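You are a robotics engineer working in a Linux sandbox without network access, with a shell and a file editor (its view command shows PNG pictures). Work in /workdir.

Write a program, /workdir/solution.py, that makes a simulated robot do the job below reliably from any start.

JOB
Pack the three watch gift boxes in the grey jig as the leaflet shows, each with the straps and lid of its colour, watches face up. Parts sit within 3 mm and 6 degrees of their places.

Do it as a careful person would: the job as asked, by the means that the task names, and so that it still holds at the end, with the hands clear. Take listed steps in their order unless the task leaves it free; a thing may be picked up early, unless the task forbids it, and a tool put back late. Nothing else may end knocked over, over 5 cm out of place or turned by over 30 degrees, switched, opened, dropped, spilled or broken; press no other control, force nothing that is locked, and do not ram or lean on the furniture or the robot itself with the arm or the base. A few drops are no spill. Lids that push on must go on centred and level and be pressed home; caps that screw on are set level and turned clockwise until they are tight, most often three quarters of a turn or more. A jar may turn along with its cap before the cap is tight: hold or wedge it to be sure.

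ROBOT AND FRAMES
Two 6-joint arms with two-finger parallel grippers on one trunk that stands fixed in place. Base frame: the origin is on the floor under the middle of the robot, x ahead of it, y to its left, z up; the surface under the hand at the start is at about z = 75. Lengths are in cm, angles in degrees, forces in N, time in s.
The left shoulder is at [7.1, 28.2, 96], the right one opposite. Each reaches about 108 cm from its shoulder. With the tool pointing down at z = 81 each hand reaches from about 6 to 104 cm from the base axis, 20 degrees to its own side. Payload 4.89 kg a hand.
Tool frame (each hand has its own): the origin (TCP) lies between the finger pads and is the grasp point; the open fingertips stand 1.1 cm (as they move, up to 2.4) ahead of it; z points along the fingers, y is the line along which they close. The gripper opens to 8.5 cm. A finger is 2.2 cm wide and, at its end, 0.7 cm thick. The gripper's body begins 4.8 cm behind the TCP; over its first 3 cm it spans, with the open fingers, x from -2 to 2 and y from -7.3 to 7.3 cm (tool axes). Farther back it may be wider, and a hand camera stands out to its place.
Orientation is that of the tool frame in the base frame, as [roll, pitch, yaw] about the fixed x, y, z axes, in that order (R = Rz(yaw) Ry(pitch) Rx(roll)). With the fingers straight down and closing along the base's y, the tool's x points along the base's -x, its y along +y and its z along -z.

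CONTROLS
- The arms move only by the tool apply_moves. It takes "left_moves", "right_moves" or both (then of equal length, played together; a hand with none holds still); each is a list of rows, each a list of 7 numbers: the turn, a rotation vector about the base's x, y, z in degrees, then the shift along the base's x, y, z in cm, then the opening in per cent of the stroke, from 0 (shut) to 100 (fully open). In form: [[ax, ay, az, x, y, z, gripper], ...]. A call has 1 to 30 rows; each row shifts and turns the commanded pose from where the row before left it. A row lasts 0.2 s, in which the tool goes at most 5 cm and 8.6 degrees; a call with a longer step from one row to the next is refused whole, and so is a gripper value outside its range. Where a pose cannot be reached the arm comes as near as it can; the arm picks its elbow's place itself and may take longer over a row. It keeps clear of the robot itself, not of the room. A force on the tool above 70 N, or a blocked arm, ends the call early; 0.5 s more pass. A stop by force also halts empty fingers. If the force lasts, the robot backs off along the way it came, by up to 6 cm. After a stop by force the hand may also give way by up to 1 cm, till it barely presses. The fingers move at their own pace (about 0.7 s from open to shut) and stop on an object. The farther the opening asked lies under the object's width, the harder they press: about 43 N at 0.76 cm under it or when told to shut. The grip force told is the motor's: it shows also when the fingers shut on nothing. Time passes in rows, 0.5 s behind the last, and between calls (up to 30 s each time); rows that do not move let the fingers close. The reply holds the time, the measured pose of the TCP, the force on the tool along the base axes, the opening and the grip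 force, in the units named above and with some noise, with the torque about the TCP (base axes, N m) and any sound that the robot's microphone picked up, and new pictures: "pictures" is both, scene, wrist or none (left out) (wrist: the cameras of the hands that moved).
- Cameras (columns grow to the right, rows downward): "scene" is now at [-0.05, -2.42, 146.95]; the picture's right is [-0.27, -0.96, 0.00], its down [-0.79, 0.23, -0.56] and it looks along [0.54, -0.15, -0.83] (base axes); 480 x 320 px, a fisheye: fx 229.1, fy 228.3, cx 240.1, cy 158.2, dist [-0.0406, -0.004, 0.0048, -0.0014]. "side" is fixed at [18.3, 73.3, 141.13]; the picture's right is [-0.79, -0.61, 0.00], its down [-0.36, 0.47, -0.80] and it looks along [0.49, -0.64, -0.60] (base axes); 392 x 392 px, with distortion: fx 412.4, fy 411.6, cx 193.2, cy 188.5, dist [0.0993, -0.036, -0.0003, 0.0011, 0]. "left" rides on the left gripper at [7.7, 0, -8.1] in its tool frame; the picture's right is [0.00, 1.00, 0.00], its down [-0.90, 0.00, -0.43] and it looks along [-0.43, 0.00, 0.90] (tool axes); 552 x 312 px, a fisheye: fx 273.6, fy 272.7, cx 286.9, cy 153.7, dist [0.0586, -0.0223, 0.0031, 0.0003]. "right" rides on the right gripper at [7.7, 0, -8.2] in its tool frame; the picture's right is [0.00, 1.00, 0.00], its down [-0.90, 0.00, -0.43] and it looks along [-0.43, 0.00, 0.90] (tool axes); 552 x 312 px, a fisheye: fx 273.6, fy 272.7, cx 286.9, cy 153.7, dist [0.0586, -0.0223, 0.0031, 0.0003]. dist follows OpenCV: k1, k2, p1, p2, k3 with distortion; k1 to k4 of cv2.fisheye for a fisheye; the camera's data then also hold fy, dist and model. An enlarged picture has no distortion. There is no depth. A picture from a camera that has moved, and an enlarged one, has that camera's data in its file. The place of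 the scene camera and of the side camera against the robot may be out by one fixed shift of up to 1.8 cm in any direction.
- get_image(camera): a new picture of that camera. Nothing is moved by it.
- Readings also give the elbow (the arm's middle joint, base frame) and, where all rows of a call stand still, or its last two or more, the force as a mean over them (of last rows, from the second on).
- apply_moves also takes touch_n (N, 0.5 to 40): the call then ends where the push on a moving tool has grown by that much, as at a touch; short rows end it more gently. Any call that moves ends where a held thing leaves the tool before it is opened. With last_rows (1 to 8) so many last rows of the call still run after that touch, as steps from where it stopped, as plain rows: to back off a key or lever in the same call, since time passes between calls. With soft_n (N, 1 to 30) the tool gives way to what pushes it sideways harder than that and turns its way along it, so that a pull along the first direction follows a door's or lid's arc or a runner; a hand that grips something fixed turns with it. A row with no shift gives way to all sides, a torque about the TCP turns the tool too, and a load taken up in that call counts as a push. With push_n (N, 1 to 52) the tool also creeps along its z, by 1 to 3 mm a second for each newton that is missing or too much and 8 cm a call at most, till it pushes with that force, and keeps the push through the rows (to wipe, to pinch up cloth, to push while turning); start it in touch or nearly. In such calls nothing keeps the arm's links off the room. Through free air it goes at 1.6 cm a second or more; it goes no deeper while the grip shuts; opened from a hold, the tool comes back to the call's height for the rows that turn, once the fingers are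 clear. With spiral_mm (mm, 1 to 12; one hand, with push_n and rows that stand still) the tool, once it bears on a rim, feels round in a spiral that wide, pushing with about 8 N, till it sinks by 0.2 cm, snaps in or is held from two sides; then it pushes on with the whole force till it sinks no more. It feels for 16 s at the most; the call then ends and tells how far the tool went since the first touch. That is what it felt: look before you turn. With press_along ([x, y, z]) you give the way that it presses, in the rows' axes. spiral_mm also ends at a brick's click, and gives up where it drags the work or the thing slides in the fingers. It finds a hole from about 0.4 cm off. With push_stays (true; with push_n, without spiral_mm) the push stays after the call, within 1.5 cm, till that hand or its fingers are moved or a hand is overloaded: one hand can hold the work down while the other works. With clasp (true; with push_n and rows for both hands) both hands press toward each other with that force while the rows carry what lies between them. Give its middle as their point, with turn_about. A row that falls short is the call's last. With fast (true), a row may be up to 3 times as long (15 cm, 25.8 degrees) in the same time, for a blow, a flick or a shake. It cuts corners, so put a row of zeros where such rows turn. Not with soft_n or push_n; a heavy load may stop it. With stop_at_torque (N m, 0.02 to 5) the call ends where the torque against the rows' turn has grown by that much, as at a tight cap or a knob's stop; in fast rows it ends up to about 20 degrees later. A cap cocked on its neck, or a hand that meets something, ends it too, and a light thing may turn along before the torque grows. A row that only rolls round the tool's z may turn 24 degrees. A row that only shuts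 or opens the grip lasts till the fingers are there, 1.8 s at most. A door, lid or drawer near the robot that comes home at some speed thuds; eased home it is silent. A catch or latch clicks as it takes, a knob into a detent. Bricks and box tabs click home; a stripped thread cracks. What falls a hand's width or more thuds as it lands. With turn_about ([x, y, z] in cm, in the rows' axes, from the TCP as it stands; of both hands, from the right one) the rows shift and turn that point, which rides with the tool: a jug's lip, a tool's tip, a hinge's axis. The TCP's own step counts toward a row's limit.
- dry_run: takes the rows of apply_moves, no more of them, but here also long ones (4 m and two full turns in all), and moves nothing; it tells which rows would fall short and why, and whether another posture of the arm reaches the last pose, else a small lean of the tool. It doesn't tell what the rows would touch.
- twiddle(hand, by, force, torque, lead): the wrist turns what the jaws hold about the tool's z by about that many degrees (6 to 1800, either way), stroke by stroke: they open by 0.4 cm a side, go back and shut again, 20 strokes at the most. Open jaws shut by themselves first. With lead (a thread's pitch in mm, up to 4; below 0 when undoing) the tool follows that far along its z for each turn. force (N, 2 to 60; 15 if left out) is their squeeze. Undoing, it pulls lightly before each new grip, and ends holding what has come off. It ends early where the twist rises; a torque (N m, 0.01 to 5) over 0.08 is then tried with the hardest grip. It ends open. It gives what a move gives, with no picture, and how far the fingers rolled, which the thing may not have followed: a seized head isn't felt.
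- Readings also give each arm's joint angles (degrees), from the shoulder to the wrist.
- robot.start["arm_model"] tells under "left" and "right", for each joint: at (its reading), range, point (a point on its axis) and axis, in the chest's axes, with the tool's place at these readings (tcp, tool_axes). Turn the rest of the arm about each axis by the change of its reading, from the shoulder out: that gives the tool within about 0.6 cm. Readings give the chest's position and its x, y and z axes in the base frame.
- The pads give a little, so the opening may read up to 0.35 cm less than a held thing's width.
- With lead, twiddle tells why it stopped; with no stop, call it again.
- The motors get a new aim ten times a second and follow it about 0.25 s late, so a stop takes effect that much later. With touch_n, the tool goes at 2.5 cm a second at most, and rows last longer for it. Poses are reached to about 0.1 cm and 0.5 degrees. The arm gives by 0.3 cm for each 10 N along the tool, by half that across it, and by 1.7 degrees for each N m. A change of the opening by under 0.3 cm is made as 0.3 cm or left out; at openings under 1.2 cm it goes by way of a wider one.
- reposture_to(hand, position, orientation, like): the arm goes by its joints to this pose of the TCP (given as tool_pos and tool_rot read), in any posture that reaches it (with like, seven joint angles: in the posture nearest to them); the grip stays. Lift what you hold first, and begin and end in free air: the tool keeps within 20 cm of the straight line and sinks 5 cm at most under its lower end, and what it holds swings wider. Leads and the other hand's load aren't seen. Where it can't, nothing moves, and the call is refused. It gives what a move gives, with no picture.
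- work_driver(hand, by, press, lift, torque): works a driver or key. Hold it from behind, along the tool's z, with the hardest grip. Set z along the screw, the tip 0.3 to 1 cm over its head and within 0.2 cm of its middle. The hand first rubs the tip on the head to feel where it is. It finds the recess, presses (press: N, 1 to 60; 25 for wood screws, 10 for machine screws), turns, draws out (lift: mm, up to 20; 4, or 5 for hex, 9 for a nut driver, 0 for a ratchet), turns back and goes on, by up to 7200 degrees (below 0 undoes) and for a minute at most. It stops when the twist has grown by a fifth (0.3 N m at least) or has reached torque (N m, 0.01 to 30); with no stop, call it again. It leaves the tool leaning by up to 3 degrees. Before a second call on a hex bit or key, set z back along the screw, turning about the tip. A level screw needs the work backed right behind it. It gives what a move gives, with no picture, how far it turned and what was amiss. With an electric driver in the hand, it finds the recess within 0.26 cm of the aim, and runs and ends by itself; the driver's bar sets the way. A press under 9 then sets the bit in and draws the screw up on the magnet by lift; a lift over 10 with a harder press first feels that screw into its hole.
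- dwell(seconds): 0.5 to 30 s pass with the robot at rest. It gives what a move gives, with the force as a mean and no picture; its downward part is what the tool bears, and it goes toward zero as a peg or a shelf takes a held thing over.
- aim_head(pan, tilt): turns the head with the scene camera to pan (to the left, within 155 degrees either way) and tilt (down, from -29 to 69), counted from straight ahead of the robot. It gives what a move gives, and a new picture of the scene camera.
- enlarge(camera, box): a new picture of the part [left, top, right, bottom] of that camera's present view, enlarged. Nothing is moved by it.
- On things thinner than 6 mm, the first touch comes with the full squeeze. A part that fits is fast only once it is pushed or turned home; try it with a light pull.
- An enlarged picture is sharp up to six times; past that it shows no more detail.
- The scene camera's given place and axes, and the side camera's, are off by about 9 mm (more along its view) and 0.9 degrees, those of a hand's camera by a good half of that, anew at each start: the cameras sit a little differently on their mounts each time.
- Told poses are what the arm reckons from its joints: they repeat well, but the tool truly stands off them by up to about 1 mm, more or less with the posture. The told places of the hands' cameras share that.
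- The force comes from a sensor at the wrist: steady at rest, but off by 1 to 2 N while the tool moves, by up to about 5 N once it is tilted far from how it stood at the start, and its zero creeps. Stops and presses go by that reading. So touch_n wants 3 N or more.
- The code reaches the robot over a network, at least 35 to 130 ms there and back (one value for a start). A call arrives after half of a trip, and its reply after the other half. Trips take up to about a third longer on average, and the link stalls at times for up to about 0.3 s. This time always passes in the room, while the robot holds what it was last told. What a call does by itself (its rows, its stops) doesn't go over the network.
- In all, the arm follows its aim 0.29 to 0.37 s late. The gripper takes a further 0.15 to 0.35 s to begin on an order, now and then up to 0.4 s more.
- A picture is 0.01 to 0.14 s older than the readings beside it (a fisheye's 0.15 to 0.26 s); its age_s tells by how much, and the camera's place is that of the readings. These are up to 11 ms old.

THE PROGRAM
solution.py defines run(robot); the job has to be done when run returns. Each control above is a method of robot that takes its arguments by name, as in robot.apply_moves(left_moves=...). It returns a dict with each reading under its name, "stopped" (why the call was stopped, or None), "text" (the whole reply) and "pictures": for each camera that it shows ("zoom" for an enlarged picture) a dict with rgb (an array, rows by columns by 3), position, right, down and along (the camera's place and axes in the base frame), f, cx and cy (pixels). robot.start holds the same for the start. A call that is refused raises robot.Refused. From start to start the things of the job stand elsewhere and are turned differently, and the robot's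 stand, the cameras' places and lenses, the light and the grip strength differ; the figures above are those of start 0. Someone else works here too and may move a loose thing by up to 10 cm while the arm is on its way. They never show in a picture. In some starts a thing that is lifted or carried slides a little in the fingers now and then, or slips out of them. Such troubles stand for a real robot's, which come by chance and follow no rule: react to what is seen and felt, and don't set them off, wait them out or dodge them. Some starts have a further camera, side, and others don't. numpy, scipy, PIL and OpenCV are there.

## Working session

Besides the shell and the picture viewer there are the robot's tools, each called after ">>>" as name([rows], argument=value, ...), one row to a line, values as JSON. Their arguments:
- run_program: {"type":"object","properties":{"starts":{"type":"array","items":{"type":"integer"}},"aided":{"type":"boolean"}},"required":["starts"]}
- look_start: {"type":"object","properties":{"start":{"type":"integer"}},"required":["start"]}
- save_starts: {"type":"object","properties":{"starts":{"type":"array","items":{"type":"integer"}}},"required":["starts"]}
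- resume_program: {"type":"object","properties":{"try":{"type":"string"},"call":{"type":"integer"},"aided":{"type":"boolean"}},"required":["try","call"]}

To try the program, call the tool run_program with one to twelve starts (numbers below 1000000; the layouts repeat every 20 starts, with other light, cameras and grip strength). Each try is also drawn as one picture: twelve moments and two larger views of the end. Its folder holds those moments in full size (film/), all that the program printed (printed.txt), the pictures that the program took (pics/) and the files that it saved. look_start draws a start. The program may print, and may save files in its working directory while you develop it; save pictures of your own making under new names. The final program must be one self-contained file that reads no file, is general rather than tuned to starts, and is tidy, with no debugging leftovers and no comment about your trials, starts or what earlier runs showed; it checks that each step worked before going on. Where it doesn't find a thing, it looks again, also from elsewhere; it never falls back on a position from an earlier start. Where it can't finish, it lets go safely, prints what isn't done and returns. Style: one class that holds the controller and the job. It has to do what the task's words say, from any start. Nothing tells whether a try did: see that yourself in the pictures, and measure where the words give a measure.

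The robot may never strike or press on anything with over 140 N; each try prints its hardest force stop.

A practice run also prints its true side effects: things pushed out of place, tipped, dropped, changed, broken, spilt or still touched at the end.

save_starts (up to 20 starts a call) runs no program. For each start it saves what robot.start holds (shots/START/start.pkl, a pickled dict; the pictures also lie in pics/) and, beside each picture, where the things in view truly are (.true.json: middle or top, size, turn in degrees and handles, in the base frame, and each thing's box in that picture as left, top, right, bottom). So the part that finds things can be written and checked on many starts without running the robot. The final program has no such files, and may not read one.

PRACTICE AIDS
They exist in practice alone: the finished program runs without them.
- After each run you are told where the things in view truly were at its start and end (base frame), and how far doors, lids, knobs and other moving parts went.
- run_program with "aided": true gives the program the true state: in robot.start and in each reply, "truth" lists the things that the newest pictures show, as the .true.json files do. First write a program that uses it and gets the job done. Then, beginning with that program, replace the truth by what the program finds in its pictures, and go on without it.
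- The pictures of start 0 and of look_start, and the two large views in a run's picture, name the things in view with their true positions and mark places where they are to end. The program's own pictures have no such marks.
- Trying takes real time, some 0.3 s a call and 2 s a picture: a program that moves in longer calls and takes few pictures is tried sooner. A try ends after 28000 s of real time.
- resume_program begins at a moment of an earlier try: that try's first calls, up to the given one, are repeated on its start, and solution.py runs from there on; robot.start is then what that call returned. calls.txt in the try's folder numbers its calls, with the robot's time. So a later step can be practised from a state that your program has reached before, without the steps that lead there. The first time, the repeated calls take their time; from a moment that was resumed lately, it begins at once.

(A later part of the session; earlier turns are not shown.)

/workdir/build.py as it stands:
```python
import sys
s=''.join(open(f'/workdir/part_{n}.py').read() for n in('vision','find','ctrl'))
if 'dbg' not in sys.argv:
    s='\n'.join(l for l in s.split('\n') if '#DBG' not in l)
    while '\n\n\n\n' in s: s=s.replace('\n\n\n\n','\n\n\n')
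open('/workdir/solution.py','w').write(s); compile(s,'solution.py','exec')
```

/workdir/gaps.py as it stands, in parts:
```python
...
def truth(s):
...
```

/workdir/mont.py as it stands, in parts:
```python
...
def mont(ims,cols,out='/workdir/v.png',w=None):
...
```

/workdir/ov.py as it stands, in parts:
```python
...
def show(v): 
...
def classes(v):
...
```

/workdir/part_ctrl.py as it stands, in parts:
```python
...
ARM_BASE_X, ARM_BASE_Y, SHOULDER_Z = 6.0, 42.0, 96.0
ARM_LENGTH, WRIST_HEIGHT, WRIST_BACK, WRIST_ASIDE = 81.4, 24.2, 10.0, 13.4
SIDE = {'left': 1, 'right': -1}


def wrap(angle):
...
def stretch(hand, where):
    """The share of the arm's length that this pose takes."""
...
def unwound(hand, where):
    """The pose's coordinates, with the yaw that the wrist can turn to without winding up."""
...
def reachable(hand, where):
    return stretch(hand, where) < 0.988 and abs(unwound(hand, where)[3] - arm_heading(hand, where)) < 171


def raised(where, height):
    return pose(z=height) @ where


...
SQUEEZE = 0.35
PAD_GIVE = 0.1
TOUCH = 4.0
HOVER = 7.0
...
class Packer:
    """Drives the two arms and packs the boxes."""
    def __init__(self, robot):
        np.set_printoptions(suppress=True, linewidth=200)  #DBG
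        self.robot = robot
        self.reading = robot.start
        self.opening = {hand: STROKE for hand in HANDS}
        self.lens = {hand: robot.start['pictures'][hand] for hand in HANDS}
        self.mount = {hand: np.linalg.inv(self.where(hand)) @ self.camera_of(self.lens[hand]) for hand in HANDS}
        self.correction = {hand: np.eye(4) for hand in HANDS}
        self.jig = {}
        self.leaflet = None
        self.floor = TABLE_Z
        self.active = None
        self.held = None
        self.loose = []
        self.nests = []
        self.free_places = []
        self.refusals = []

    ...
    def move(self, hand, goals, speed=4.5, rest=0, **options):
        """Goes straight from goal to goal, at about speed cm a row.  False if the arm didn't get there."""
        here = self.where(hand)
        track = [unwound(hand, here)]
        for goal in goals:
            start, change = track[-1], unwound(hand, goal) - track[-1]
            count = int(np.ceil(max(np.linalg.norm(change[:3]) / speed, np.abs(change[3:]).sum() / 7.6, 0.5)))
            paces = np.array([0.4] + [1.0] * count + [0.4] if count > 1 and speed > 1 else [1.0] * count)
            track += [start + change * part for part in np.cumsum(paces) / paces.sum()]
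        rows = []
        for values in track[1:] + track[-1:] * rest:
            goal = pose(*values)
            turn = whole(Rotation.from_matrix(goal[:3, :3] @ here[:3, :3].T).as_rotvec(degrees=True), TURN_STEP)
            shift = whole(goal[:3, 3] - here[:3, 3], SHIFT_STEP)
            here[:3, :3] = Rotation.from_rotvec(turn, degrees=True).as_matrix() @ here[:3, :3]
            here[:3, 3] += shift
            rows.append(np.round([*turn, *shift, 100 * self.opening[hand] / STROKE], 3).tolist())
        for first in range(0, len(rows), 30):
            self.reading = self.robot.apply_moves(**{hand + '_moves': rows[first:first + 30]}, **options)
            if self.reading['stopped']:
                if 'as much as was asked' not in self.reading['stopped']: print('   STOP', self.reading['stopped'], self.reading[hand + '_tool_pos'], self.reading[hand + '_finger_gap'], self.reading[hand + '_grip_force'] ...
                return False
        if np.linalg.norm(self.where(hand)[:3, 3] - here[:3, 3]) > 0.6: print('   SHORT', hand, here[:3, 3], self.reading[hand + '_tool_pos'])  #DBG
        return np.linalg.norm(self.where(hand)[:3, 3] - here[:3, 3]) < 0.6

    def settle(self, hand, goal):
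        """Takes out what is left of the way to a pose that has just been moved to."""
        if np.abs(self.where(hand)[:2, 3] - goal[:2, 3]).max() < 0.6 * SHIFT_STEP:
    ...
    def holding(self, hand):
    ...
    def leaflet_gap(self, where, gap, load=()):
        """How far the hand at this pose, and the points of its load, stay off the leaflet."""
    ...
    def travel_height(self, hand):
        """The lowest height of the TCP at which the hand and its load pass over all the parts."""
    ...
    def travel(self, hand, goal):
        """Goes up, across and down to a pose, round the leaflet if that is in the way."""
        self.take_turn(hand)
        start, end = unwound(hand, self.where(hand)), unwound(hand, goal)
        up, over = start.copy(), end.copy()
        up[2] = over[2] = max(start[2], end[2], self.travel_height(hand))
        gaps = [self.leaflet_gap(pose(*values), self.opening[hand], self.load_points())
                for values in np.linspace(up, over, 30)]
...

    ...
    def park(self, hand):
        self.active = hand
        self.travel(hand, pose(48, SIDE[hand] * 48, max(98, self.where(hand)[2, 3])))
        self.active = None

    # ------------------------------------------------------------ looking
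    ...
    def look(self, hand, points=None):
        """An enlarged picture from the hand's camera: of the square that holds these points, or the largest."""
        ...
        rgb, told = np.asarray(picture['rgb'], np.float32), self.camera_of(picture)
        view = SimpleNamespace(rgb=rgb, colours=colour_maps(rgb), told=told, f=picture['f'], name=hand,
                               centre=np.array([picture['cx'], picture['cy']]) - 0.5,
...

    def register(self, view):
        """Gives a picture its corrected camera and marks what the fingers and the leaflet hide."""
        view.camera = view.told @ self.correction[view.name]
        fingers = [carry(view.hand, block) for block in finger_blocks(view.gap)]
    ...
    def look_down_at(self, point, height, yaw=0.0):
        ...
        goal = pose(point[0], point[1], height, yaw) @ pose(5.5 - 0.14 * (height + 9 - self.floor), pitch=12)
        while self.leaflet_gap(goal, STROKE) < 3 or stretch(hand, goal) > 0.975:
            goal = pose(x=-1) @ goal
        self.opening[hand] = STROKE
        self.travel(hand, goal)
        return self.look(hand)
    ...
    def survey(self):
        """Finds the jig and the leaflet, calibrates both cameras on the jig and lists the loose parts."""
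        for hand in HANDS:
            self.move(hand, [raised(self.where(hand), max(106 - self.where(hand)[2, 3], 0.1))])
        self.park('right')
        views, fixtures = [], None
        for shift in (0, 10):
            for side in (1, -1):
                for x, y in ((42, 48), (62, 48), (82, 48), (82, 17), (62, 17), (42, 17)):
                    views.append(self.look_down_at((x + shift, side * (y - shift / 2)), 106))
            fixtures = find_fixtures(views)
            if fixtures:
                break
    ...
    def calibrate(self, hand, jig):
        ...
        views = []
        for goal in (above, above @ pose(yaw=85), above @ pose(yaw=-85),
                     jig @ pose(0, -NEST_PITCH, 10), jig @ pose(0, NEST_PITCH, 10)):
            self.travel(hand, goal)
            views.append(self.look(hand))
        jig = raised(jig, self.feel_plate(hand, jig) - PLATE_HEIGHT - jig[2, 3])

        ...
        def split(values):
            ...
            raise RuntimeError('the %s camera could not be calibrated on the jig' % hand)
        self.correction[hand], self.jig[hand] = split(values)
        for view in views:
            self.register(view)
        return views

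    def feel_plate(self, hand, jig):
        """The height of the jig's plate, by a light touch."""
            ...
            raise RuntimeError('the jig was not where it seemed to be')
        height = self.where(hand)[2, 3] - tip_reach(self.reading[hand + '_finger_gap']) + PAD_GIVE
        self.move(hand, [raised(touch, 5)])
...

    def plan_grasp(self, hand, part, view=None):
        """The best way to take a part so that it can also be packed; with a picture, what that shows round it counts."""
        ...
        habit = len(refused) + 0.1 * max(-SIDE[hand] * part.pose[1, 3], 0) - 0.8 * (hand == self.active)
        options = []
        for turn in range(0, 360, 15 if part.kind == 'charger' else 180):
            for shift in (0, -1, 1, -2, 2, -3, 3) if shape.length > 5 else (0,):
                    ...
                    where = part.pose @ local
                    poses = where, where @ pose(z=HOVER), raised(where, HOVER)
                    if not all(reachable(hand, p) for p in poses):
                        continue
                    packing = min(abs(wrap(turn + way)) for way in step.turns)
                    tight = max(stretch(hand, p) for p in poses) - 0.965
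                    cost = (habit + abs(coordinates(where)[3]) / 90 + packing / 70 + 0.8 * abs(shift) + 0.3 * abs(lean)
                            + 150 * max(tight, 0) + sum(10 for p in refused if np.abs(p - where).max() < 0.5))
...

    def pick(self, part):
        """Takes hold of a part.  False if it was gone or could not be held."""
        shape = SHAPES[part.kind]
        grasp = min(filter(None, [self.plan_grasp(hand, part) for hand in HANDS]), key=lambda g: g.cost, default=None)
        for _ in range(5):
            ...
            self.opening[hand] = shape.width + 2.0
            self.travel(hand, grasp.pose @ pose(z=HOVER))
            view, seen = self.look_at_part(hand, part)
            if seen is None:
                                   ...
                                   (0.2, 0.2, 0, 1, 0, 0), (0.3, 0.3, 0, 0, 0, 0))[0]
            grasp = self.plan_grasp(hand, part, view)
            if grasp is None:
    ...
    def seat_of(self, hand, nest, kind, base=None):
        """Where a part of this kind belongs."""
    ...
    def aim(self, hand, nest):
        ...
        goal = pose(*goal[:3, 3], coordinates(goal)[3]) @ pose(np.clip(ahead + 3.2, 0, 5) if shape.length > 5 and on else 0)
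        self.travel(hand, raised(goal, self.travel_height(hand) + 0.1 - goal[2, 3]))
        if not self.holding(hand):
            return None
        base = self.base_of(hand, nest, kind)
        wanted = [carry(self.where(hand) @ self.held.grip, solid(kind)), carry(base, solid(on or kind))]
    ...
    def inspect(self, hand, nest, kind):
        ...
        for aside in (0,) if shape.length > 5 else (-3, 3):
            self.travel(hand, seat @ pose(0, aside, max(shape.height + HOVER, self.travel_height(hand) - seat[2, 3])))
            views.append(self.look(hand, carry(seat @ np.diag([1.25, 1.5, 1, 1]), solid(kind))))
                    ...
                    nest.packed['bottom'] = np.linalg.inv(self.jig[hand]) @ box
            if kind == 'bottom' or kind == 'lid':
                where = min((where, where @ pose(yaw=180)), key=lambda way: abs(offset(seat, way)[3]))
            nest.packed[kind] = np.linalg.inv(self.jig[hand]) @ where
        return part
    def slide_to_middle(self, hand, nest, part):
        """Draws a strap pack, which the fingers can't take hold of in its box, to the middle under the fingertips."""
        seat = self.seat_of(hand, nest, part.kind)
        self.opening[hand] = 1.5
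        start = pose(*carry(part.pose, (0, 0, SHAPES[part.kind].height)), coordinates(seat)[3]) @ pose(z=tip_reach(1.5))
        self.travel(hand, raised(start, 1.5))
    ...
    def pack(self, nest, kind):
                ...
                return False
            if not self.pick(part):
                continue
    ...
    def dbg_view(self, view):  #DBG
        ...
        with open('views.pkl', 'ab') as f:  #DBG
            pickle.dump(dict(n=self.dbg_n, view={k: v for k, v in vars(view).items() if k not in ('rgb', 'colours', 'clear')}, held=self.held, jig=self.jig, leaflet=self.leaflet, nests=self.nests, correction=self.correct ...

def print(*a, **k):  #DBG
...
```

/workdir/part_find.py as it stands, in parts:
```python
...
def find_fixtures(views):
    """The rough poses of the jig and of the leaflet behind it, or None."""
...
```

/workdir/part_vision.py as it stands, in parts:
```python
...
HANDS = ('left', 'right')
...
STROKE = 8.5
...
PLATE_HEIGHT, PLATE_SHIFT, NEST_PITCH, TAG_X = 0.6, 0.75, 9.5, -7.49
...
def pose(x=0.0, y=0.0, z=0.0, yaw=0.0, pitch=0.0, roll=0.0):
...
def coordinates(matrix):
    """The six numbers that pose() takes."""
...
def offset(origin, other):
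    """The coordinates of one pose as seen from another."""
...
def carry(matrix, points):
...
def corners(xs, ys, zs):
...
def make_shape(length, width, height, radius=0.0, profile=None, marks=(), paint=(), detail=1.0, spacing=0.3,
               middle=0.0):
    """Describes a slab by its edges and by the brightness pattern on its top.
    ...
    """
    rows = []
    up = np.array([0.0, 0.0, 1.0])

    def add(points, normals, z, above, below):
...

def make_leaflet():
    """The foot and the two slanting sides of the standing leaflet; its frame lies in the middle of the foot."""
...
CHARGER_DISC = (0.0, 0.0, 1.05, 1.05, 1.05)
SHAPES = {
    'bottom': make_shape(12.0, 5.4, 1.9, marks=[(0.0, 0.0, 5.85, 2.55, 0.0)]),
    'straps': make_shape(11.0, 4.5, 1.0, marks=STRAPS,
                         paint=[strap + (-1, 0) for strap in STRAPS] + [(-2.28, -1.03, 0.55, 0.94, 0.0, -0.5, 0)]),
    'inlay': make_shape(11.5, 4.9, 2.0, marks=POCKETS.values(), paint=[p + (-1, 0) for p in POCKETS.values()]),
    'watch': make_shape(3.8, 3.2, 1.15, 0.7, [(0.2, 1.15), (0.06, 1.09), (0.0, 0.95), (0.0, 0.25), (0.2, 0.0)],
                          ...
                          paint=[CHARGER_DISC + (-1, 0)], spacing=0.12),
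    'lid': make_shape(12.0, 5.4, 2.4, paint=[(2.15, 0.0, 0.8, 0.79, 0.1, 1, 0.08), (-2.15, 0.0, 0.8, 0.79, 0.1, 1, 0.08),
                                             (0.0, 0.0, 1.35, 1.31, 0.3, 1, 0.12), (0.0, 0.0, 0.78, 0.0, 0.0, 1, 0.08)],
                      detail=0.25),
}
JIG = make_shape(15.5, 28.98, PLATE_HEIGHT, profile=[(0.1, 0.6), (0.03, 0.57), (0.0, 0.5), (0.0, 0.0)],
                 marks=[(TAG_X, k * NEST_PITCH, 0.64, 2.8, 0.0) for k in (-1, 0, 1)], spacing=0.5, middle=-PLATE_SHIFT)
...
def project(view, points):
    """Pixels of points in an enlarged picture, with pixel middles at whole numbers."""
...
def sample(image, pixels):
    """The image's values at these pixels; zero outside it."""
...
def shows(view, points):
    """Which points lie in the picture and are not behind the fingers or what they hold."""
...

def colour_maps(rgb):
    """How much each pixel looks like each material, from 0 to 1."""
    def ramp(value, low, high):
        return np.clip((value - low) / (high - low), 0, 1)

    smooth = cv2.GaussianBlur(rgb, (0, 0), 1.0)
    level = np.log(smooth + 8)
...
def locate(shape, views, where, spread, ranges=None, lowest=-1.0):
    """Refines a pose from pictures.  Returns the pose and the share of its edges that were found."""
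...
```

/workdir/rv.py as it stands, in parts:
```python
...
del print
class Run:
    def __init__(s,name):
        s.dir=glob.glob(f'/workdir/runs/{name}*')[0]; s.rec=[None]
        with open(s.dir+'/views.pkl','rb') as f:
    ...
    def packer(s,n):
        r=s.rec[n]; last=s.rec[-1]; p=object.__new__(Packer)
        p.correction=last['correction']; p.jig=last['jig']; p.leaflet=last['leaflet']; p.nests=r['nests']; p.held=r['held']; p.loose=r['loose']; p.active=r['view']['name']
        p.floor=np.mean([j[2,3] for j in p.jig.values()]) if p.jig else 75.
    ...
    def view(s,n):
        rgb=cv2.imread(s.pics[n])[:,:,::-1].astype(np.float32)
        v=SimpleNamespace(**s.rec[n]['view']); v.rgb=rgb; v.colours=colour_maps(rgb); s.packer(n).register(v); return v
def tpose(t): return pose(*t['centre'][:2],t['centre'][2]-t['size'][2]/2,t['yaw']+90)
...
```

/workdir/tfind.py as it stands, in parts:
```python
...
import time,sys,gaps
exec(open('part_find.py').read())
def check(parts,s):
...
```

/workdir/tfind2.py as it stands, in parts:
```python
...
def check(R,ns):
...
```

View /workdir/v.png

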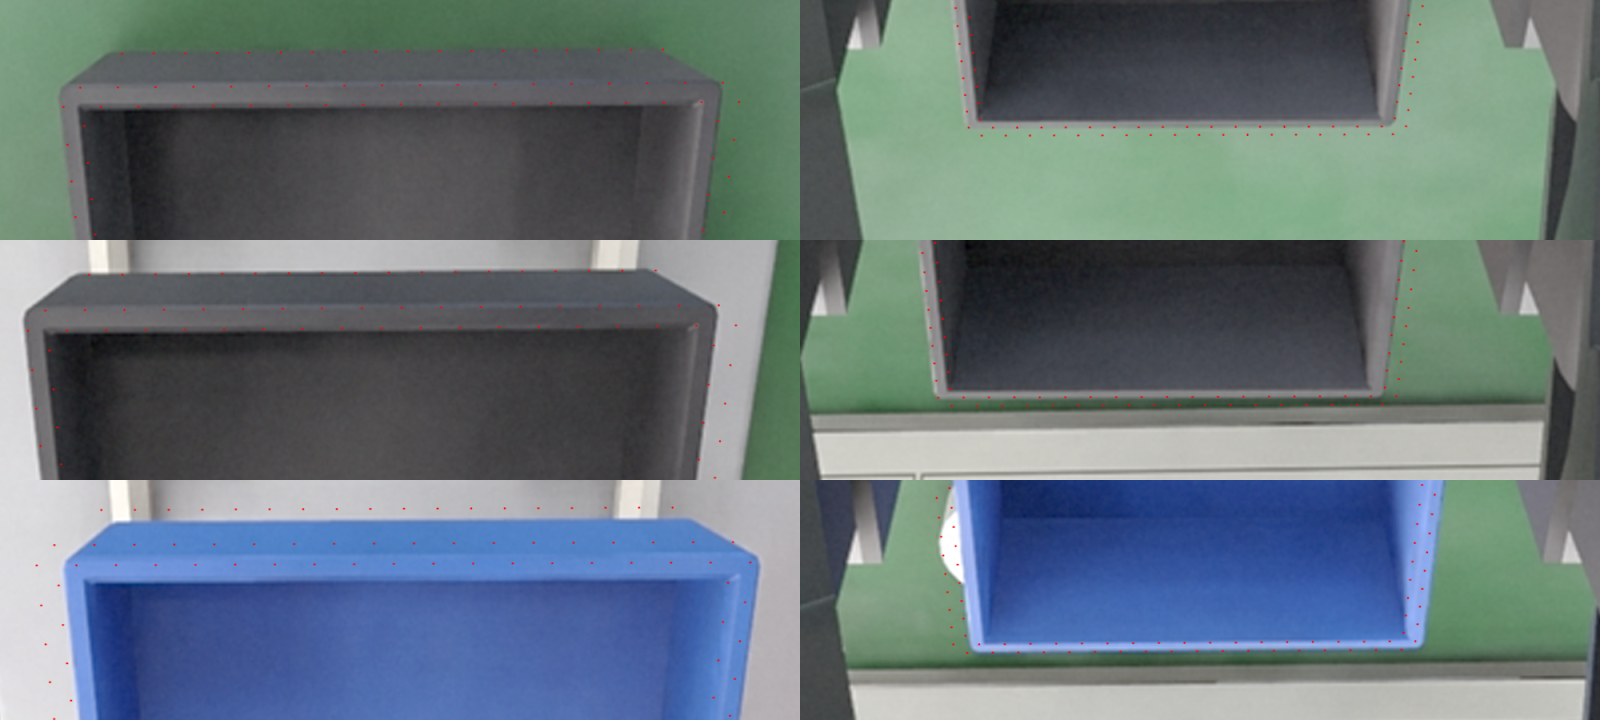

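```bash
cd /workdir && cat > t2.py <<'E'
from rv import *
sil=make_shape(12,5.4,1.9,profile=[(0.04,1.9),(0.012,1.888),(0,1.86),(0,0.04),(0.012,0.012),(0.04,0)])
for name,ns in (('011_start3',(25,26,30,31,36,37)),('011_start5',(25,26,31,32,36,37))):
  R=Run(name)
  for n in ns:
    v=R.view(n)
    h=R.rec[n]['held'] or R.rec[n+1]['held']
    if h is None: print(n,'none'); continue
    g=h.grip
    for nm,sh in (('old',SHAPES['bottom']),('sil',sil)):
        best=max((locate(sh,[v],v.hand@g@pose(dx,dy,dz),(.3,.3,.3,1,2,1)) for dx in (-.1,0,.1) for dy in (-.15,0,.15) for dz in (0,-.2)),key=lambda f:f[1])
        print(name[-1],n,h.colour,nm,offset(v.hand,best[0]),round(best[1],2),'abs',coordinates(best[0])[[2,4,5]])
E
python3 t2.py; grep -n "v2[3-9]\|v3[0-9]" runs/011_start5/log.txt | cut -c1-150
```

```text
3 25 black old [-0.05  0.12 -2.9   0.13  1.11 -0.25] 0.58 abs [75.01  1.2  -0.22]
3 25 black sil [-0.01  0.1  -3.03  0.51 -0.3   0.1 ] 0.73 abs [74.89 -0.2   0.13]
3 26 black old [-0.02  0.14 -2.79  0.25  0.07 -0.16] 0.71 abs [79.52 -0.   -0.11]
3 26 black sil [ 0.    0.09 -2.96  0.31 -0.86 -0.09] 0.89 abs [79.34 -0.93 -0.04]
3 30 pink old [  0.08   0.09  -2.96 179.89   0.03   0.21] 0.67 abs [74.92 -0.04  0.02]
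3 30 pink sil [  0.07   0.08  -2.92 179.9   -0.09   0.11] 0.96 abs [74.96 -0.16 -0.09]
3 31 pink old [  0.09   0.09  -2.97 179.86   0.14   0.24] 0.63 abs [79.22 -0.28 -0.02]
3 31 pink sil [  0.09   0.08  -2.93 179.81   1.06   0.3 ] 0.86 abs [79.27  0.65  0.04]
3 36 blue old [   0.09    0.07   -2.99 -179.87    0.47    0.68] 0.73 abs [74.96  0.41  0.29]
3 36 blue sil [   0.06    0.07   -2.95 -179.83    0.59    0.77] 0.93 abs [75.    0.53  0.37]
3 37 blue old [   0.09    0.08   -3.01 -179.81    0.75    0.58] 0.71 abs [79.32  0.91  0.56]
3 37 blue sil [   0.07    0.08   -3.03 -179.88    0.1     0.47] 0.93 abs [79.31  0.26  0.44]
25 none
26 none
31 none
5 32 pink old [-0.01 -0.11 -2.82  0.11  0.23  0.1 ] 0.59 abs [75.14  0.15 -0.03]
5 32 pink sil [ 0.2  -0.04 -3.    0.12 -0.46  0.03] 0.91 abs [74.95 -0.55 -0.1 ]
36 none
5 37 blue old [   0.07   -0.04   -3.04 -179.29    0.33   -0.19] 0.71 abs [74.84  0.11 -0.09]
5 37 blue sil [   0.05   -0.04   -3.   -179.24    0.33   -0.13] 0.95 abs [74.88  0.11 -0.04]
7:   [v23]   seen left [60.05 25.07 75.09 16.82] 0.63 0.69 grasp (0, 0, 0) 6.5 -0.6
8:   [v24]   moved [-0.23  0.01  0.    0.04] 0.49
9:   [v25]   seen left [59.72 24.98 75.09 16.79] 0.64 0.69 grasp (0, 0, 0) 6.5 -0.6
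10:   [v26]   [v27]   grip 5.32 12.6 [ 0.13 -0.04 -2.75  0.28  0.1   0.  ] 0.48 [-0.1, -0.4, -0.1]
11:   [v28]   held [ 0.01 -0.02  0.69] 0.45 slid [ 0.08 -0.   -0.3  -0.06 -0.28 -0.11] 0.78 12.7
13:   [v29]   inspect [ 0.01 -0.03 -0.14 -0.03  0.08 -0.03] 0.82 0.68
15:   [v30]   seen left [60.11 44.32 75.09 88.64] 0.55 0.7 grasp (0, 0, 0) 6.5 0.2
16:   [v31]   [v32]   grip 5.32 10.9 [-0.02 -0.21 -2.84  0.05  0.1   0.1 ] 0.61 [0.2, -0.2, 0.2]
17:   [v33]   held [ 0.05 -0.05  0.03] 0.36 slid [ 0.27  0.01 -0.22  0.02 -0.59 -0.04] 0.51 11.0
19:   [v34]   inspect [ 0.07  0.06 -0.14 -0.03  0.03 -0.06] 0.72 0.69
21:   [v35]   seen left [ 60.05  12.45  75.09 157.63] 0.76 0.7 grasp (180, 0, 0) 6.5 -0.6
22:   [v36]   [v37]   grip 5.32 10.4 [   0.03   -0.05   -2.76 -179.31    0.2    -0.1 ] 0.68 [-0.2, 0.4, -0.4]
23:   [v38]   held [-0.    0.07 -0.03] 0.64 slid [-0.1  -0.   -0.26 -0.01  0.68 -0.03] 0.75 10.9
25:   [v39]   inspect [-0.06 -0.03 -0.12  0.06 -0.09 -0.18] 0.84 0.69
```

```bash
cd /workdir && cat > t2.py <<'E'
from rv import *
from gaps import truth
sil=make_shape(12,5.4,1.9,profile=[(0.04,1.9),(0.012,1.888),(0,1.86),(0,0.04),(0.012,0.012),(0.04,0)])
K={'bottom':sil,'strap':SHAPES['straps'],'inlay':SHAPES['inlay'],'lid':SHAPES['lid']}
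for name,last in (('011_start3',60),('011_start5',38)):
  R=Run(name); rows={}
  for n in range(1,last):
    v=R.view(n); p=R.packer(n)
    for t in (R.rec[n]['truth'] or []):
        k=[k for k in K if k in t['name']]
        if not k or t['centre'][2]>77: continue
        k=k[0]; T=tpose(t)
        if not shows(v,carry(T,K[k].points)).mean()>.85 or p.held: continue
        w,s=locate(K[k],[v],T,(.3,.3,.3,1,0,0),(.4,.4,.4,0,0,0))
        if s>.6: rows.setdefault((v.name,k),[]).append((v.camera[2,3]-T[2,3],w[2,3]-(75.6 if T[2,3]>75.3 else 75)-(p.jig[v.name][2,3]-75),s))
  for k,r in sorted(rows.items()):
    r=np.array(r)
    print(name[-1],k,' | '.join('d%d: %.2f+-%.2f (%d)'%(lo,np.median(r[m,1]),r[m,1].std(),m.sum()) for lo,hi in ((0,15),(15,22),(22,33),(33,50)) for m in [(r[:,0]>=lo)&(r[:,0]<hi)] if m.any()))
  for n in range(13,23):
    v=R.view(n); p=R.packer(n); w,s=locate(JIG,[v],p.jig[v.name],(.3,.3,.3,1,0,0))
    print('  jig',n,v.name,offset(p.jig[v.name],w)[:4],round(s,2))
E
python3 t2.py
```

```text
3 ('left', 'bottom') d0: -0.24+-0.19 (6) | d15: -0.03+-0.27 (7) | d22: -0.23+-0.36 (4) | d33: -0.03+-0.53 (8)
3 ('left', 'inlay') d22: 0.05+-0.02 (2)
3 ('left', 'lid') d22: 0.09+-0.16 (8) | d33: 0.13+-0.24 (4)
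3 ('right', 'bottom') d22: 0.01+-0.35 (5)
3 ('right', 'inlay') d22: 0.04+-0.04 (13) | d33: 0.14+-0.04 (5)
3 ('right', 'lid') d22: 0.10+-0.00 (1)
3 ('right', 'strap') d15: -0.04+-0.00 (1) | d22: -0.04+-0.07 (7) | d33: 0.05+-0.07 (10)
  jig 13 right [-0.   -0.   -0.   -0.03] 0.94
  jig 14 right [ 0.   -0.01  0.01 -0.04] 0.95
  jig 15 right [0.   0.02 0.03 0.08] 0.95
  jig 16 right [ 0.   -0.01 -0.   -0.01] 0.93
  jig 17 right [ 0.    0.02 -0.04  0.01] 0.94
  jig 18 left [-0.01  0.01  0.01  0.  ] 0.93
  jig 19 left [ 0.01 -0.01  0.03 -0.03] 0.94
  jig 20 left [ 0.   -0.01  0.03  0.02] 0.94
  jig 21 left [ 0.01 -0.01 -0.06 -0.01] 0.93
  jig 22 left [ 0.    0.   -0.02 -0.  ] 0.93
5 ('left', 'bottom') d0: -0.23+-0.17 (4) | d15: -0.55+-0.26 (6) | d33: -0.35+-0.55 (7)
5 ('left', 'lid') d22: 0.11+-0.00 (1) | d33: 0.01+-0.25 (4)
5 ('left', 'strap') d22: -0.05+-0.03 (2)
5 ('right', 'inlay') d33: 0.10+-0.14 (5)
5 ('right', 'lid') d22: 0.18+-0.00 (1)
5 ('right', 'strap') d22: 0.03+-0.00 (1) | d33: 0.14+-0.16 (7)
  jig 13 right [ 0.    0.01  0.02 -0.02] 0.89
  jig 14 right [-0.   -0.04  0.04 -0.03] 0.86
  jig 15 right [-0.    0.04  0.04  0.09] 0.88
  jig 16 right [ 0.   -0.01 -0.04 -0.01] 0.89
  jig 17 right [-0.   -0.   -0.03 -0.01] 0.87
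  jig 18 left [-0.    0.   -0.01  0.04] 0.93
  jig 19 left [ 0.   -0.01  0.02 -0.04] 0.93
  jig 20 left [0.   0.02 0.02 0.08] 0.94
  jig 21 left [ 0.   -0.01  0.02 -0.07] 0.93
  jig 22 left [ 0.    0.01 -0.04  0.  ] 0.9
```

```bash
cd /workdir && cp part_*.py old/
python3 - <<'E'
import re
def sub(f,a,b,c=1):
    s=open(f).read(); assert s.count(a)>=1,(f,a); open(f,'w').write(s.replace(a,b) if c==0 else s.replace(a,b,c))
V,F,C='part_vision.py','part_find.py','part_ctrl.py'
sub(V,'''def make_leaflet():''','''def eased(height, radius):
    """The profile of a side whose upper and lower edges are rounded."""
    bend = [(radius, 0.0), (0.3 * radius, 0.3 * radius), (0.0, radius)]
    return [(inset, height - z) for inset, z in bend] + bend[::-1]


def make_leaflet():''')
sub(V,"make_shape(12.0, 5.4, 1.9, marks=[(0.0, 0.0, 5.85, 2.55, 0.0)])","make_shape(12.0, 5.4, 1.9, profile=eased(1.9, 0.04))")
sub(V,"""    'lid': make_shape(12.0, 5.4, 2.4, paint=[(2.15, 0.0, 0.8, 0.79, 0.1, 1, 0.08), (-2.15, 0.0, 0.8, 0.79, 0.1, 1, 0.08),
                                             (0.0, 0.0, 1.35, 1.31, 0.3, 1, 0.12), (0.0, 0.0, 0.78, 0.0, 0.0, 1, 0.08)],
                      detail=0.25),
""","""    'lid': make_shape(12.0, 5.4, 2.4, profile=eased(2.4, 0.04), paint=LID_LOGO, detail=0.25),
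""")
sub(V,"SHAPES = {","""LID_LOGO = [(2.15, 0.0, 0.8, 0.79, 0.1, 1, 0.08), (-2.15, 0.0, 0.8, 0.79, 0.1, 1, 0.08),
            (0.0, 0.0, 1.35, 1.31, 0.3, 1, 0.12), (0.0, 0.0, 0.78, 0.0, 0.0, 1, 0.08)]
SHAPES = {""")
sub(V,'''def colour_maps(rgb):
    """How much each pixel looks like each material, from 0 to 1."""
''','''def white_gain(pixels):
    """The factors for red, green and blue that make the pale ones among these pixels grey."""
    pixels = pixels[(pixels.min(1) > 0.75 * pixels.max(1)) & (pixels.max(1) < 250)]
    if len(pixels) < 20:
        return np.ones(3, np.float32)
    pale = pixels[pixels[:, 1] >= np.percentile(pixels[:, 1], 70)]
    return np.median(pale.mean(1, keepdims=True) / np.maximum(pale, 1), 0)


def colour_maps(rgb, gain):
    """How much each pixel looks like each material, from 0 to 1."""
''')
sub(V,"smooth = cv2.GaussianBlur(rgb, (0, 0), 1.0)","smooth = np.minimum(cv2.GaussianBlur(rgb, (0, 0), 1.0) * gain, 255 * gain.min())")
# controller
sub(C,"PAD_GIVE = 0.1\n","")
sub(C," + PAD_GIVE","")
sub(C,"        self.jig = {}\n","        self.gain = {hand: np.ones(3, np.float32) for hand in HANDS}\n        self.jig = {}\n")
sub(C,"view = SimpleNamespace(rgb=rgb, colours=colour_maps(rgb), told=told,","view = SimpleNamespace(rgb=rgb, told=told,")
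sub(C,'''"""Gives a picture its corrected camera and marks what the fingers and the leaflet hide."""
''','''"""Gives a picture its corrected camera and its materials, and marks what the fingers and the leaflet hide."""
        view.colours = colour_maps(view.rgb, self.gain[view.name])
''')
sub(C,'''def raised(where, height):''','''def drawn_in(hand, where):
    """The pose, shifted toward the arm's base as far as it takes to keep the elbow bent."""
    way = np.array([ARM_BASE_X, SIDE[hand] * ARM_BASE_Y]) - where[:2, 3]
    while stretch(hand, where) > EASY_STRETCH + 0.008:
        where = pose(*0.3 * way / np.linalg.norm(way)) @ where
    return where


def raised(where, height):''')
sub(C,"SIDE = {'left': 1, 'right': -1}\n","EASY_STRETCH, FULL_STRETCH = 0.97, 0.99\nSIDE = {'left': 1, 'right': -1}\n")
sub(C,"stretch(hand, where) < 0.988","stretch(hand, where) < FULL_STRETCH")
sub(C,'''        rows = []
        for values in track[1:] + track[-1:] * rest:
''','''        rows, places = [], []
        for values in track[1:] + track[-1:] * rest:
''')
sub(C,'''100 * self.opening[hand] / STROKE], 3).tolist())
''','''100 * self.opening[hand] / STROKE], 3).tolist())
            places.append(here[:3, 3].copy())
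''')
sub(C,'''                return False
        if np.linalg.norm(self.where(hand)[:3, 3] - here[:3, 3]) > 0.6: print('   SHORT', hand, here[:3, 3], self.reading[hand + '_tool_pos'])  #DBG
        return np.linalg.norm(self.where(hand)[:3, 3] - here[:3, 3]) < 0.6
''','''                return False
            if np.linalg.norm(self.where(hand)[:3, 3] - places[:first + 30][-1]) > 0.6:
                print('   SHORT', hand, places[:first + 30][-1], self.reading[hand + '_tool_pos'], self.reading['text'][-300:])  #DBG
                return False
        return True
''')
sub(C,'''        up[2] = over[2] = max(start[2], end[2], self.travel_height(hand))
''','''        up[2], over[2] = np.maximum((start[2], end[2]), self.travel_height(hand))
        up, over = (unwound(hand, drawn_in(hand, pose(*values))) if stretch(hand, pose(*values)) > FULL_STRETCH else values
                    for values in (up, over))
''')
sub(C,'''        self.travel(hand, pose(48, SIDE[hand] * 48, max(98, self.where(hand)[2, 3])))
        self.active = None
''','''        if not any(self.travel(hand, pose(48, SIDE[hand] * 48, 98)) for _ in range(3)):
            raise RuntimeError('the %s arm could not be drawn back' % hand)
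        self.active = None
''')
sub(C,"while self.leaflet_gap(goal, STROKE) < 3 or stretch(hand, goal) > 0.975:\n            goal = pose(x=-1) @ goal\n        self.opening[hand] = STROKE\n        self.travel(hand, goal)","while self.leaflet_gap(drawn_in(hand, goal), STROKE) < 3:\n            goal = pose(x=-1) @ goal\n        self.opening[hand] = STROKE\n        self.travel(hand, drawn_in(hand, goal))")
sub(C,'''            fixtures = find_fixtures(views)
''','''            for hand in HANDS:
                self.gain[hand] = white_gain(np.vstack([view.rgb[::8, ::8].reshape(-1, 3) for view in views if view.name == hand]))
            for view in views:
                self.register(view)
            fixtures = find_fixtures(views)
''')
sub(C,'''        for goal in (above, above @ pose(yaw=85), above @ pose(yaw=-85),
                     jig @ pose(0, -NEST_PITCH, 10), jig @ pose(0, NEST_PITCH, 10)):
            self.travel(hand, goal)
''','''        for goal in (above, above @ pose(yaw=85), above @ pose(yaw=-85),
                     jig @ pose(-3, -NEST_PITCH, 5.5), jig @ pose(-3, NEST_PITCH, 5.5),
                     jig @ pose(-6, 8 * SIDE[hand], 5.5, -70 * SIDE[hand]), jig @ pose(-9, 0, 5.5)):
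            self.travel(hand, drawn_in(hand, goal))
''')
sub(C,'''        self.correction[hand], self.jig[hand] = split(values)
''','''        self.correction[hand], self.jig[hand] = split(values)
        self.register(views[0])
        grey = carry(self.jig[hand], corners(np.linspace(-5, 5, 20), np.linspace(-13, 13, 40), (PLATE_HEIGHT,)))
        self.gain[hand] = white_gain(np.vstack([sample(view.rgb, project(view, grey[shows(view, grey)])) for view in views[:3]]))
        print('gain', self.gain[hand])  #DBG
''')
sub(C,"        self.register(views[0])\n","")
sub(C,'''    def plan_grasp(self, hand, part, view=None):''','''    def plan_grasp(self, hand, part, nest, view=None):''')
sub(C,'''        options = []
        for turn in range''','''        seat = self.seat_of(hand, nest, part.kind)
        options = []
        for turn in range''')
sub(C,'''                    poses = where, where @ pose(z=HOVER), raised(where, HOVER)
                    if not all(reachable(hand, p) for p in poses):
                        continue
                    packing = min(abs(wrap(turn + way)) for way in step.turns)
                    tight = max(stretch(hand, p) for p in poses) - 0.965
                    cost = (habit + abs(coordinates(where)[3]) / 90 + packing / 70 +''','''                    packing = min(step.turns, key=lambda way: abs(wrap(turn + way)))
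                    poses = (where, where @ pose(z=HOVER), raised(where, HOVER),
                             raised(seat @ pose(yaw=packing) @ local, 3))
                    if not all(reachable(hand, p) for p in poses):
                        continue
                    tight = max(stretch(hand, p) for p in poses) - EASY_STRETCH
                    cost = (habit + abs(coordinates(where)[3]) / 90 + abs(wrap(turn + packing)) / 70 +''')
sub(C,"    def pick(self, part):","    def pick(self, part, nest):")
sub(C,"[self.plan_grasp(hand, part) for hand in HANDS]","[self.plan_grasp(hand, part, nest) for hand in HANDS]")
sub(C,"self.plan_grasp(hand, part, view)","self.plan_grasp(hand, part, nest, view)")
sub(C,"self.pick(part)","self.pick(part, nest)")
sub(C,'''            self.travel(hand, grasp.pose @ pose(z=HOVER))
''','''            if not self.travel(hand, grasp.pose @ pose(z=HOVER)):
                self.refusals.append((hand, grasp.pose))
                break
''')
sub(C,'''        self.travel(hand, raised(goal, self.travel_height(hand) + 0.1 - goal[2, 3]))
        if not self.holding(hand):
            return None
''','''        if not (self.travel(hand, drawn_in(hand, raised(goal, self.travel_height(hand) + 0.1 - goal[2, 3])))
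                and self.holding(hand)):
            return None
''')
sub(C,'''self.travel(hand, seat @ pose(0, aside, max(shape.height + HOVER, self.travel_height(hand) - seat[2, 3])))''',
'''height = max(shape.height + HOVER, self.travel_height(hand) - seat[2, 3])
            self.travel(hand, drawn_in(hand, seat @ pose(0, aside, height)))''')
sub(C,'''            if kind == 'bottom' or kind == 'lid':
                where = min((where, where @ pose(yaw=180)), key=lambda way: abs(offset(seat, way)[3]))
''','')
sub(C,"nests=self.nests, correction","nests=self.nests, gain=self.gain, correction")
sub('rv.py',"p.correction=last['correction'];","p.gain=s.gain or last.get('gain') or {h:np.ones(3,np.float32) for h in HANDS}; p.correction=last['correction'];")
sub('rv.py',"class Run:\n","class Run:\n    gain=None\n")
sub('rv.py'," v.colours=colour_maps(rgb);","")
E
python3 build.py dbg; cat > t2.py <<'E'
from rv import *
print(stretch('left',pose(77.47, -14.39, 89.57)),stretch('left',pose(76.72, -12.74, 94.93)),stretch('left',pose(77.5,-14.5,78.5)),stretch('left',pose(77.5,-14.5,81.5)))
import tfind2
for name in ('011_start3','011_start5','009','008'):
  R=Run(name); R.gain=None
  g={}
  for h,ns,cs in (('left',range(1,7),(18,19,20)),('right',range(7,13),(13,14,15))):
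    p=R.packer(20)
    grey = carry(p.jig[h], corners(np.linspace(-5, 5, 20), np.linspace(-13, 13, 40), (PLATE_HEIGHT,)))
    g[h]=white_gain(np.vstack([sample(v.rgb, project(v, grey[shows(v, grey)])) for v in map(R.view,cs)]))
    print(name,h,white_gain(np.vstack([R.view(n).rgb[::8,::8].reshape(-1,3) for n in ns])),g[h],g[h].dtype)
  R.gain=g
  tfind2.check(R,list(range(1,13))+[18])
E
python3 t2.py
```

```text
1.0073029397026327 1.0044309168115317 0.9879365987378965 0.9916874821467065
011_start3 left [1. 1. 1.] [1.   1.01 0.99] float32
011_start3 right [0.93 1.02 1.06] [0.94 1.02 1.04] float32
s/011_start3 2.0s/view missed [] hits 41 weakest [1.5, 1.52, 1.59]
   (2, 'bottom', 'black', 90.6, 44.4, 0.63, 0.52, 'black box lid')
   (3, 'lid', 'blue', 82.3, 35.3, 0.89, 0.94, '')
   (4, 'lid', 'blue', 82.2, 35.2, 0.95, 0.92, '')
   (7, 'charger', None, 54.0, -34.7, 0.71, 0.9, '')
   (8, 'charger', None, 54.2, -34.8, 0.68, 0.93, '')
   (9, 'straps', 'blue', 67.2, -34.2, 0.51, 0.52, 'blue strap pack')
   (11, 'charger', None, 54.2, -34.5, 0.74, 0.93, '')
011_start5 left [1.04 0.98 0.98] [0.99 1.   1.01] float32
011_start5 right [0.99 1.   1.02] [0.98 1.01 1.01] float32
s/011_start5 2.2s/view missed [('brown box inlay', [94.8, -33.4]), ('brown box inlay', [73.6, -47.2]), ('brown box inlay', [90.1, -46.3])] hits 30 weakest [1.27, 1.44, 1.51]
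   (4, 'lid', 'blue', 97.9, 24.4, 0.91, 0.88, '')
   (4, 'bottom', 'black', 61.9, 25.6, 0.52, 0.68, 'black box bottom')
   (9, 'straps', 'black', 73.4, -28.1, 0.48, 0.68, 'pink strap pack')
   (10, 'charger', None, 88.9, -25.4, 0.57, 0.92, '')
   (11, 'charger', None, 88.8, -25.3, 0.52, 0.52, '')
   (12, 'straps', 'black', 73.1, -27.8, 0.5, 0.86, 'pink strap pack')
   (18, 'charger', None, 88.8, -25.2, 0.78, 0.95, '')
009 left [1.02 1.01 0.97] [1.01 1.02 0.98] float32
009 right [1. 1. 1.] [1.   1.01 0.99] float32
s/009_start2 2.0s/view missed [] hits 45 weakest [1.48, 1.48, 1.57]
   (2, 'lid', 'blue', 64.3, 27.6, 0.95, 0.92, '')
   (4, 'lid', 'blue', 64.4, 27.4, 0.97, 0.91, '')
   (5, 'lid', 'blue', 64.3, 27.5, 0.92, 0.9, '')
   (6, 'lid', 'blue', 64.2, 27.5, 0.88, 0.88, '')
   (12, 'charger', None, 37.6, -13.0, 0.79, 0.84, '')
008 left [1.05 1.01 0.95] [1.06 1.01 0.93] float32
008 right [1.02 0.99 0.99] [1.05 1.01 0.94] float32
s/008_start1 2.0s/view missed [] hits 40 weakest [1.44, 1.62, 1.66]
   (1, 'lid', 'blue', 65.6, 33.6, 0.96, 0.81, '')
   (2, 'lid', 'blue', 65.6, 33.8, 0.95, 0.9, '')
   (2, 'bottom', 'black', 46.8, 31.7, 0.54, 0.7, 'black box bottom')
   (4, 'lid', 'blue', 65.7, 33.7, 0.97, 0.9, '')
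   (5, 'bottom', 'black', 46.9, 31.7, 0.55, 0.69, 'black box bottom')
   (5, 'lid', 'blue', 65.6, 33.7, 0.97, 0.89, '')
   (6, 'lid', 'black', 73.7, 16.9, 0.98, 0.72, 'pink box lid')
   (6, 'charger', None, 40.9, -4.8, 0.73, 0.94, '')
   (8, 'straps', 'blue', 50.0, -31.2, 0.61, 0.54, 'blue strap pack')
   (11, 'straps', 'blue', 49.4, -31.1, 0.52, 0.63, 'blue strap pack')
   (12, 'charger', None, 41.0, -5.0, 0.77, 0.92, '')
```

```bash
cd /workdir && cat > t2.py <<'E'
from rv import *
R=Run('011_start5'); R2=Run('008')
ims=[]
for r,n in ((R,8),(R,9),(R,12),(R2,6)):
    v=r.view(n); ims+=[show(v),classes(v)]
mont(ims,4,w=400)
E
python3 t2.py
```

```text
(no output)
```

View /workdir/v.png

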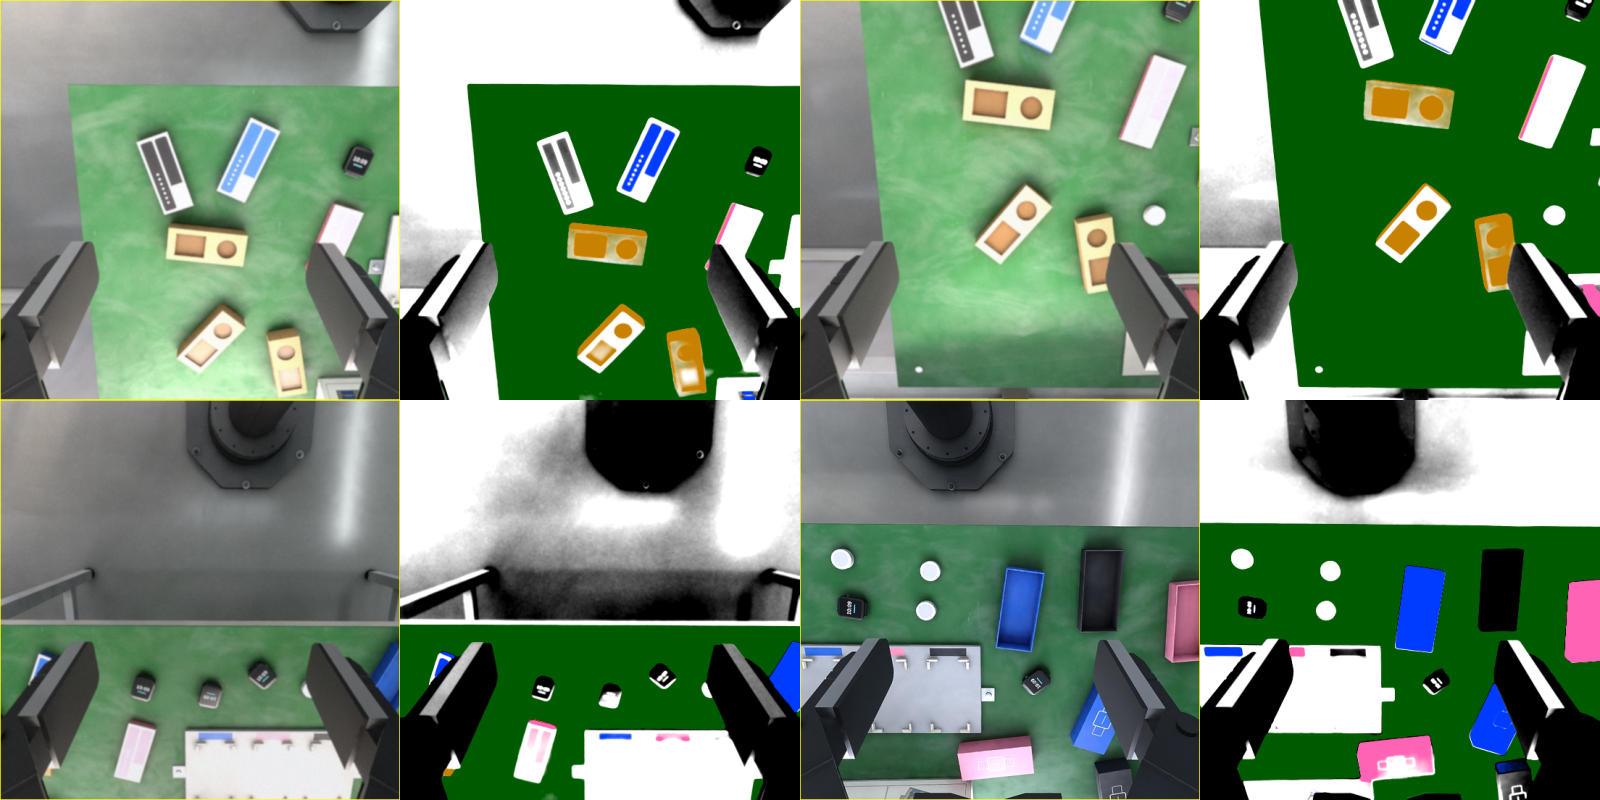

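```bash
cd /workdir && sed -i 's/EASY_STRETCH, FULL_STRETCH = 0.97, 0.99/EASY_STRETCH, FULL_STRETCH = 0.975, 0.995/' part_ctrl.py && cat > mktour.py <<'E'
import subprocess
from gaps import truth
subprocess.run(['python3','build.py','dbg'])
T={s:[(t['name'],t['centre'],t['yaw']) for t in truth(s)] for s in range(20)}
s=open('solution.py').read()
s+='''

LAYOUTS=%r
def run(robot):
    p=Packer(robot)
    try:
        p.survey()
    except RuntimeError as e:
        print('Not done',e); return
    seen=[t['centre'][:2] for t in robot.start['truth']]
    lay=min(LAYOUTS.values(),key=lambda L:sum(min(np.hypot(c[0]-q[0],c[1]-q[1]) for _,c,_ in L) for q in seen))
    parts=[]
    for name,c,yaw in lay:
        kind=[k for k in SHAPES if k[:5] in name][0]
        parts.append(SimpleNamespace(kind=kind,colour=None,pose=pose(c[0],c[1],p.floor,yaw+90),flat=True))
    parts+=[q for q in p.loose if q.score>1.35 and q.kind in('lid','charger') and min(np.linalg.norm(q.pose[:2,3]-o.pose[:2,3]) for o in parts)>2.5]
    p.loose=list(parts)
    for q in sorted(parts,key=lambda q:-q.pose[1,3]):
        g=min(filter(None,[p.plan_grasp(h,q,p.nests[0 if q.pose[1,3]<0 else 2]) for h in HANDS]),key=lambda g:g.cost,default=None)
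        if g is None:
            print('NO GRASP',q.kind,q.pose[:2,3]); continue
        sh=SHAPES[q.kind]; p.opening[g.hand]=sh.width+2
        ok=p.travel(g.hand,g.pose@pose(z=HOVER))
        p.look(g.hand, carry(q.pose, corners(np.array([-1, 1]) * (sh.length / 2 + 2), np.array([-1, 1]) * (sh.width / 2 + 3), (0, sh.height))))
        print(' HOVER',q.kind,coordinates(q.pose)[:4].round(1).tolist(),g.hand,g.key,round(g.cost,1),ok)
    p.park(p.active)
''' % T
open('solution.py','w').write(s)
E
python3 mktour.py; grep -c . solution.py
```

```text
1210
```

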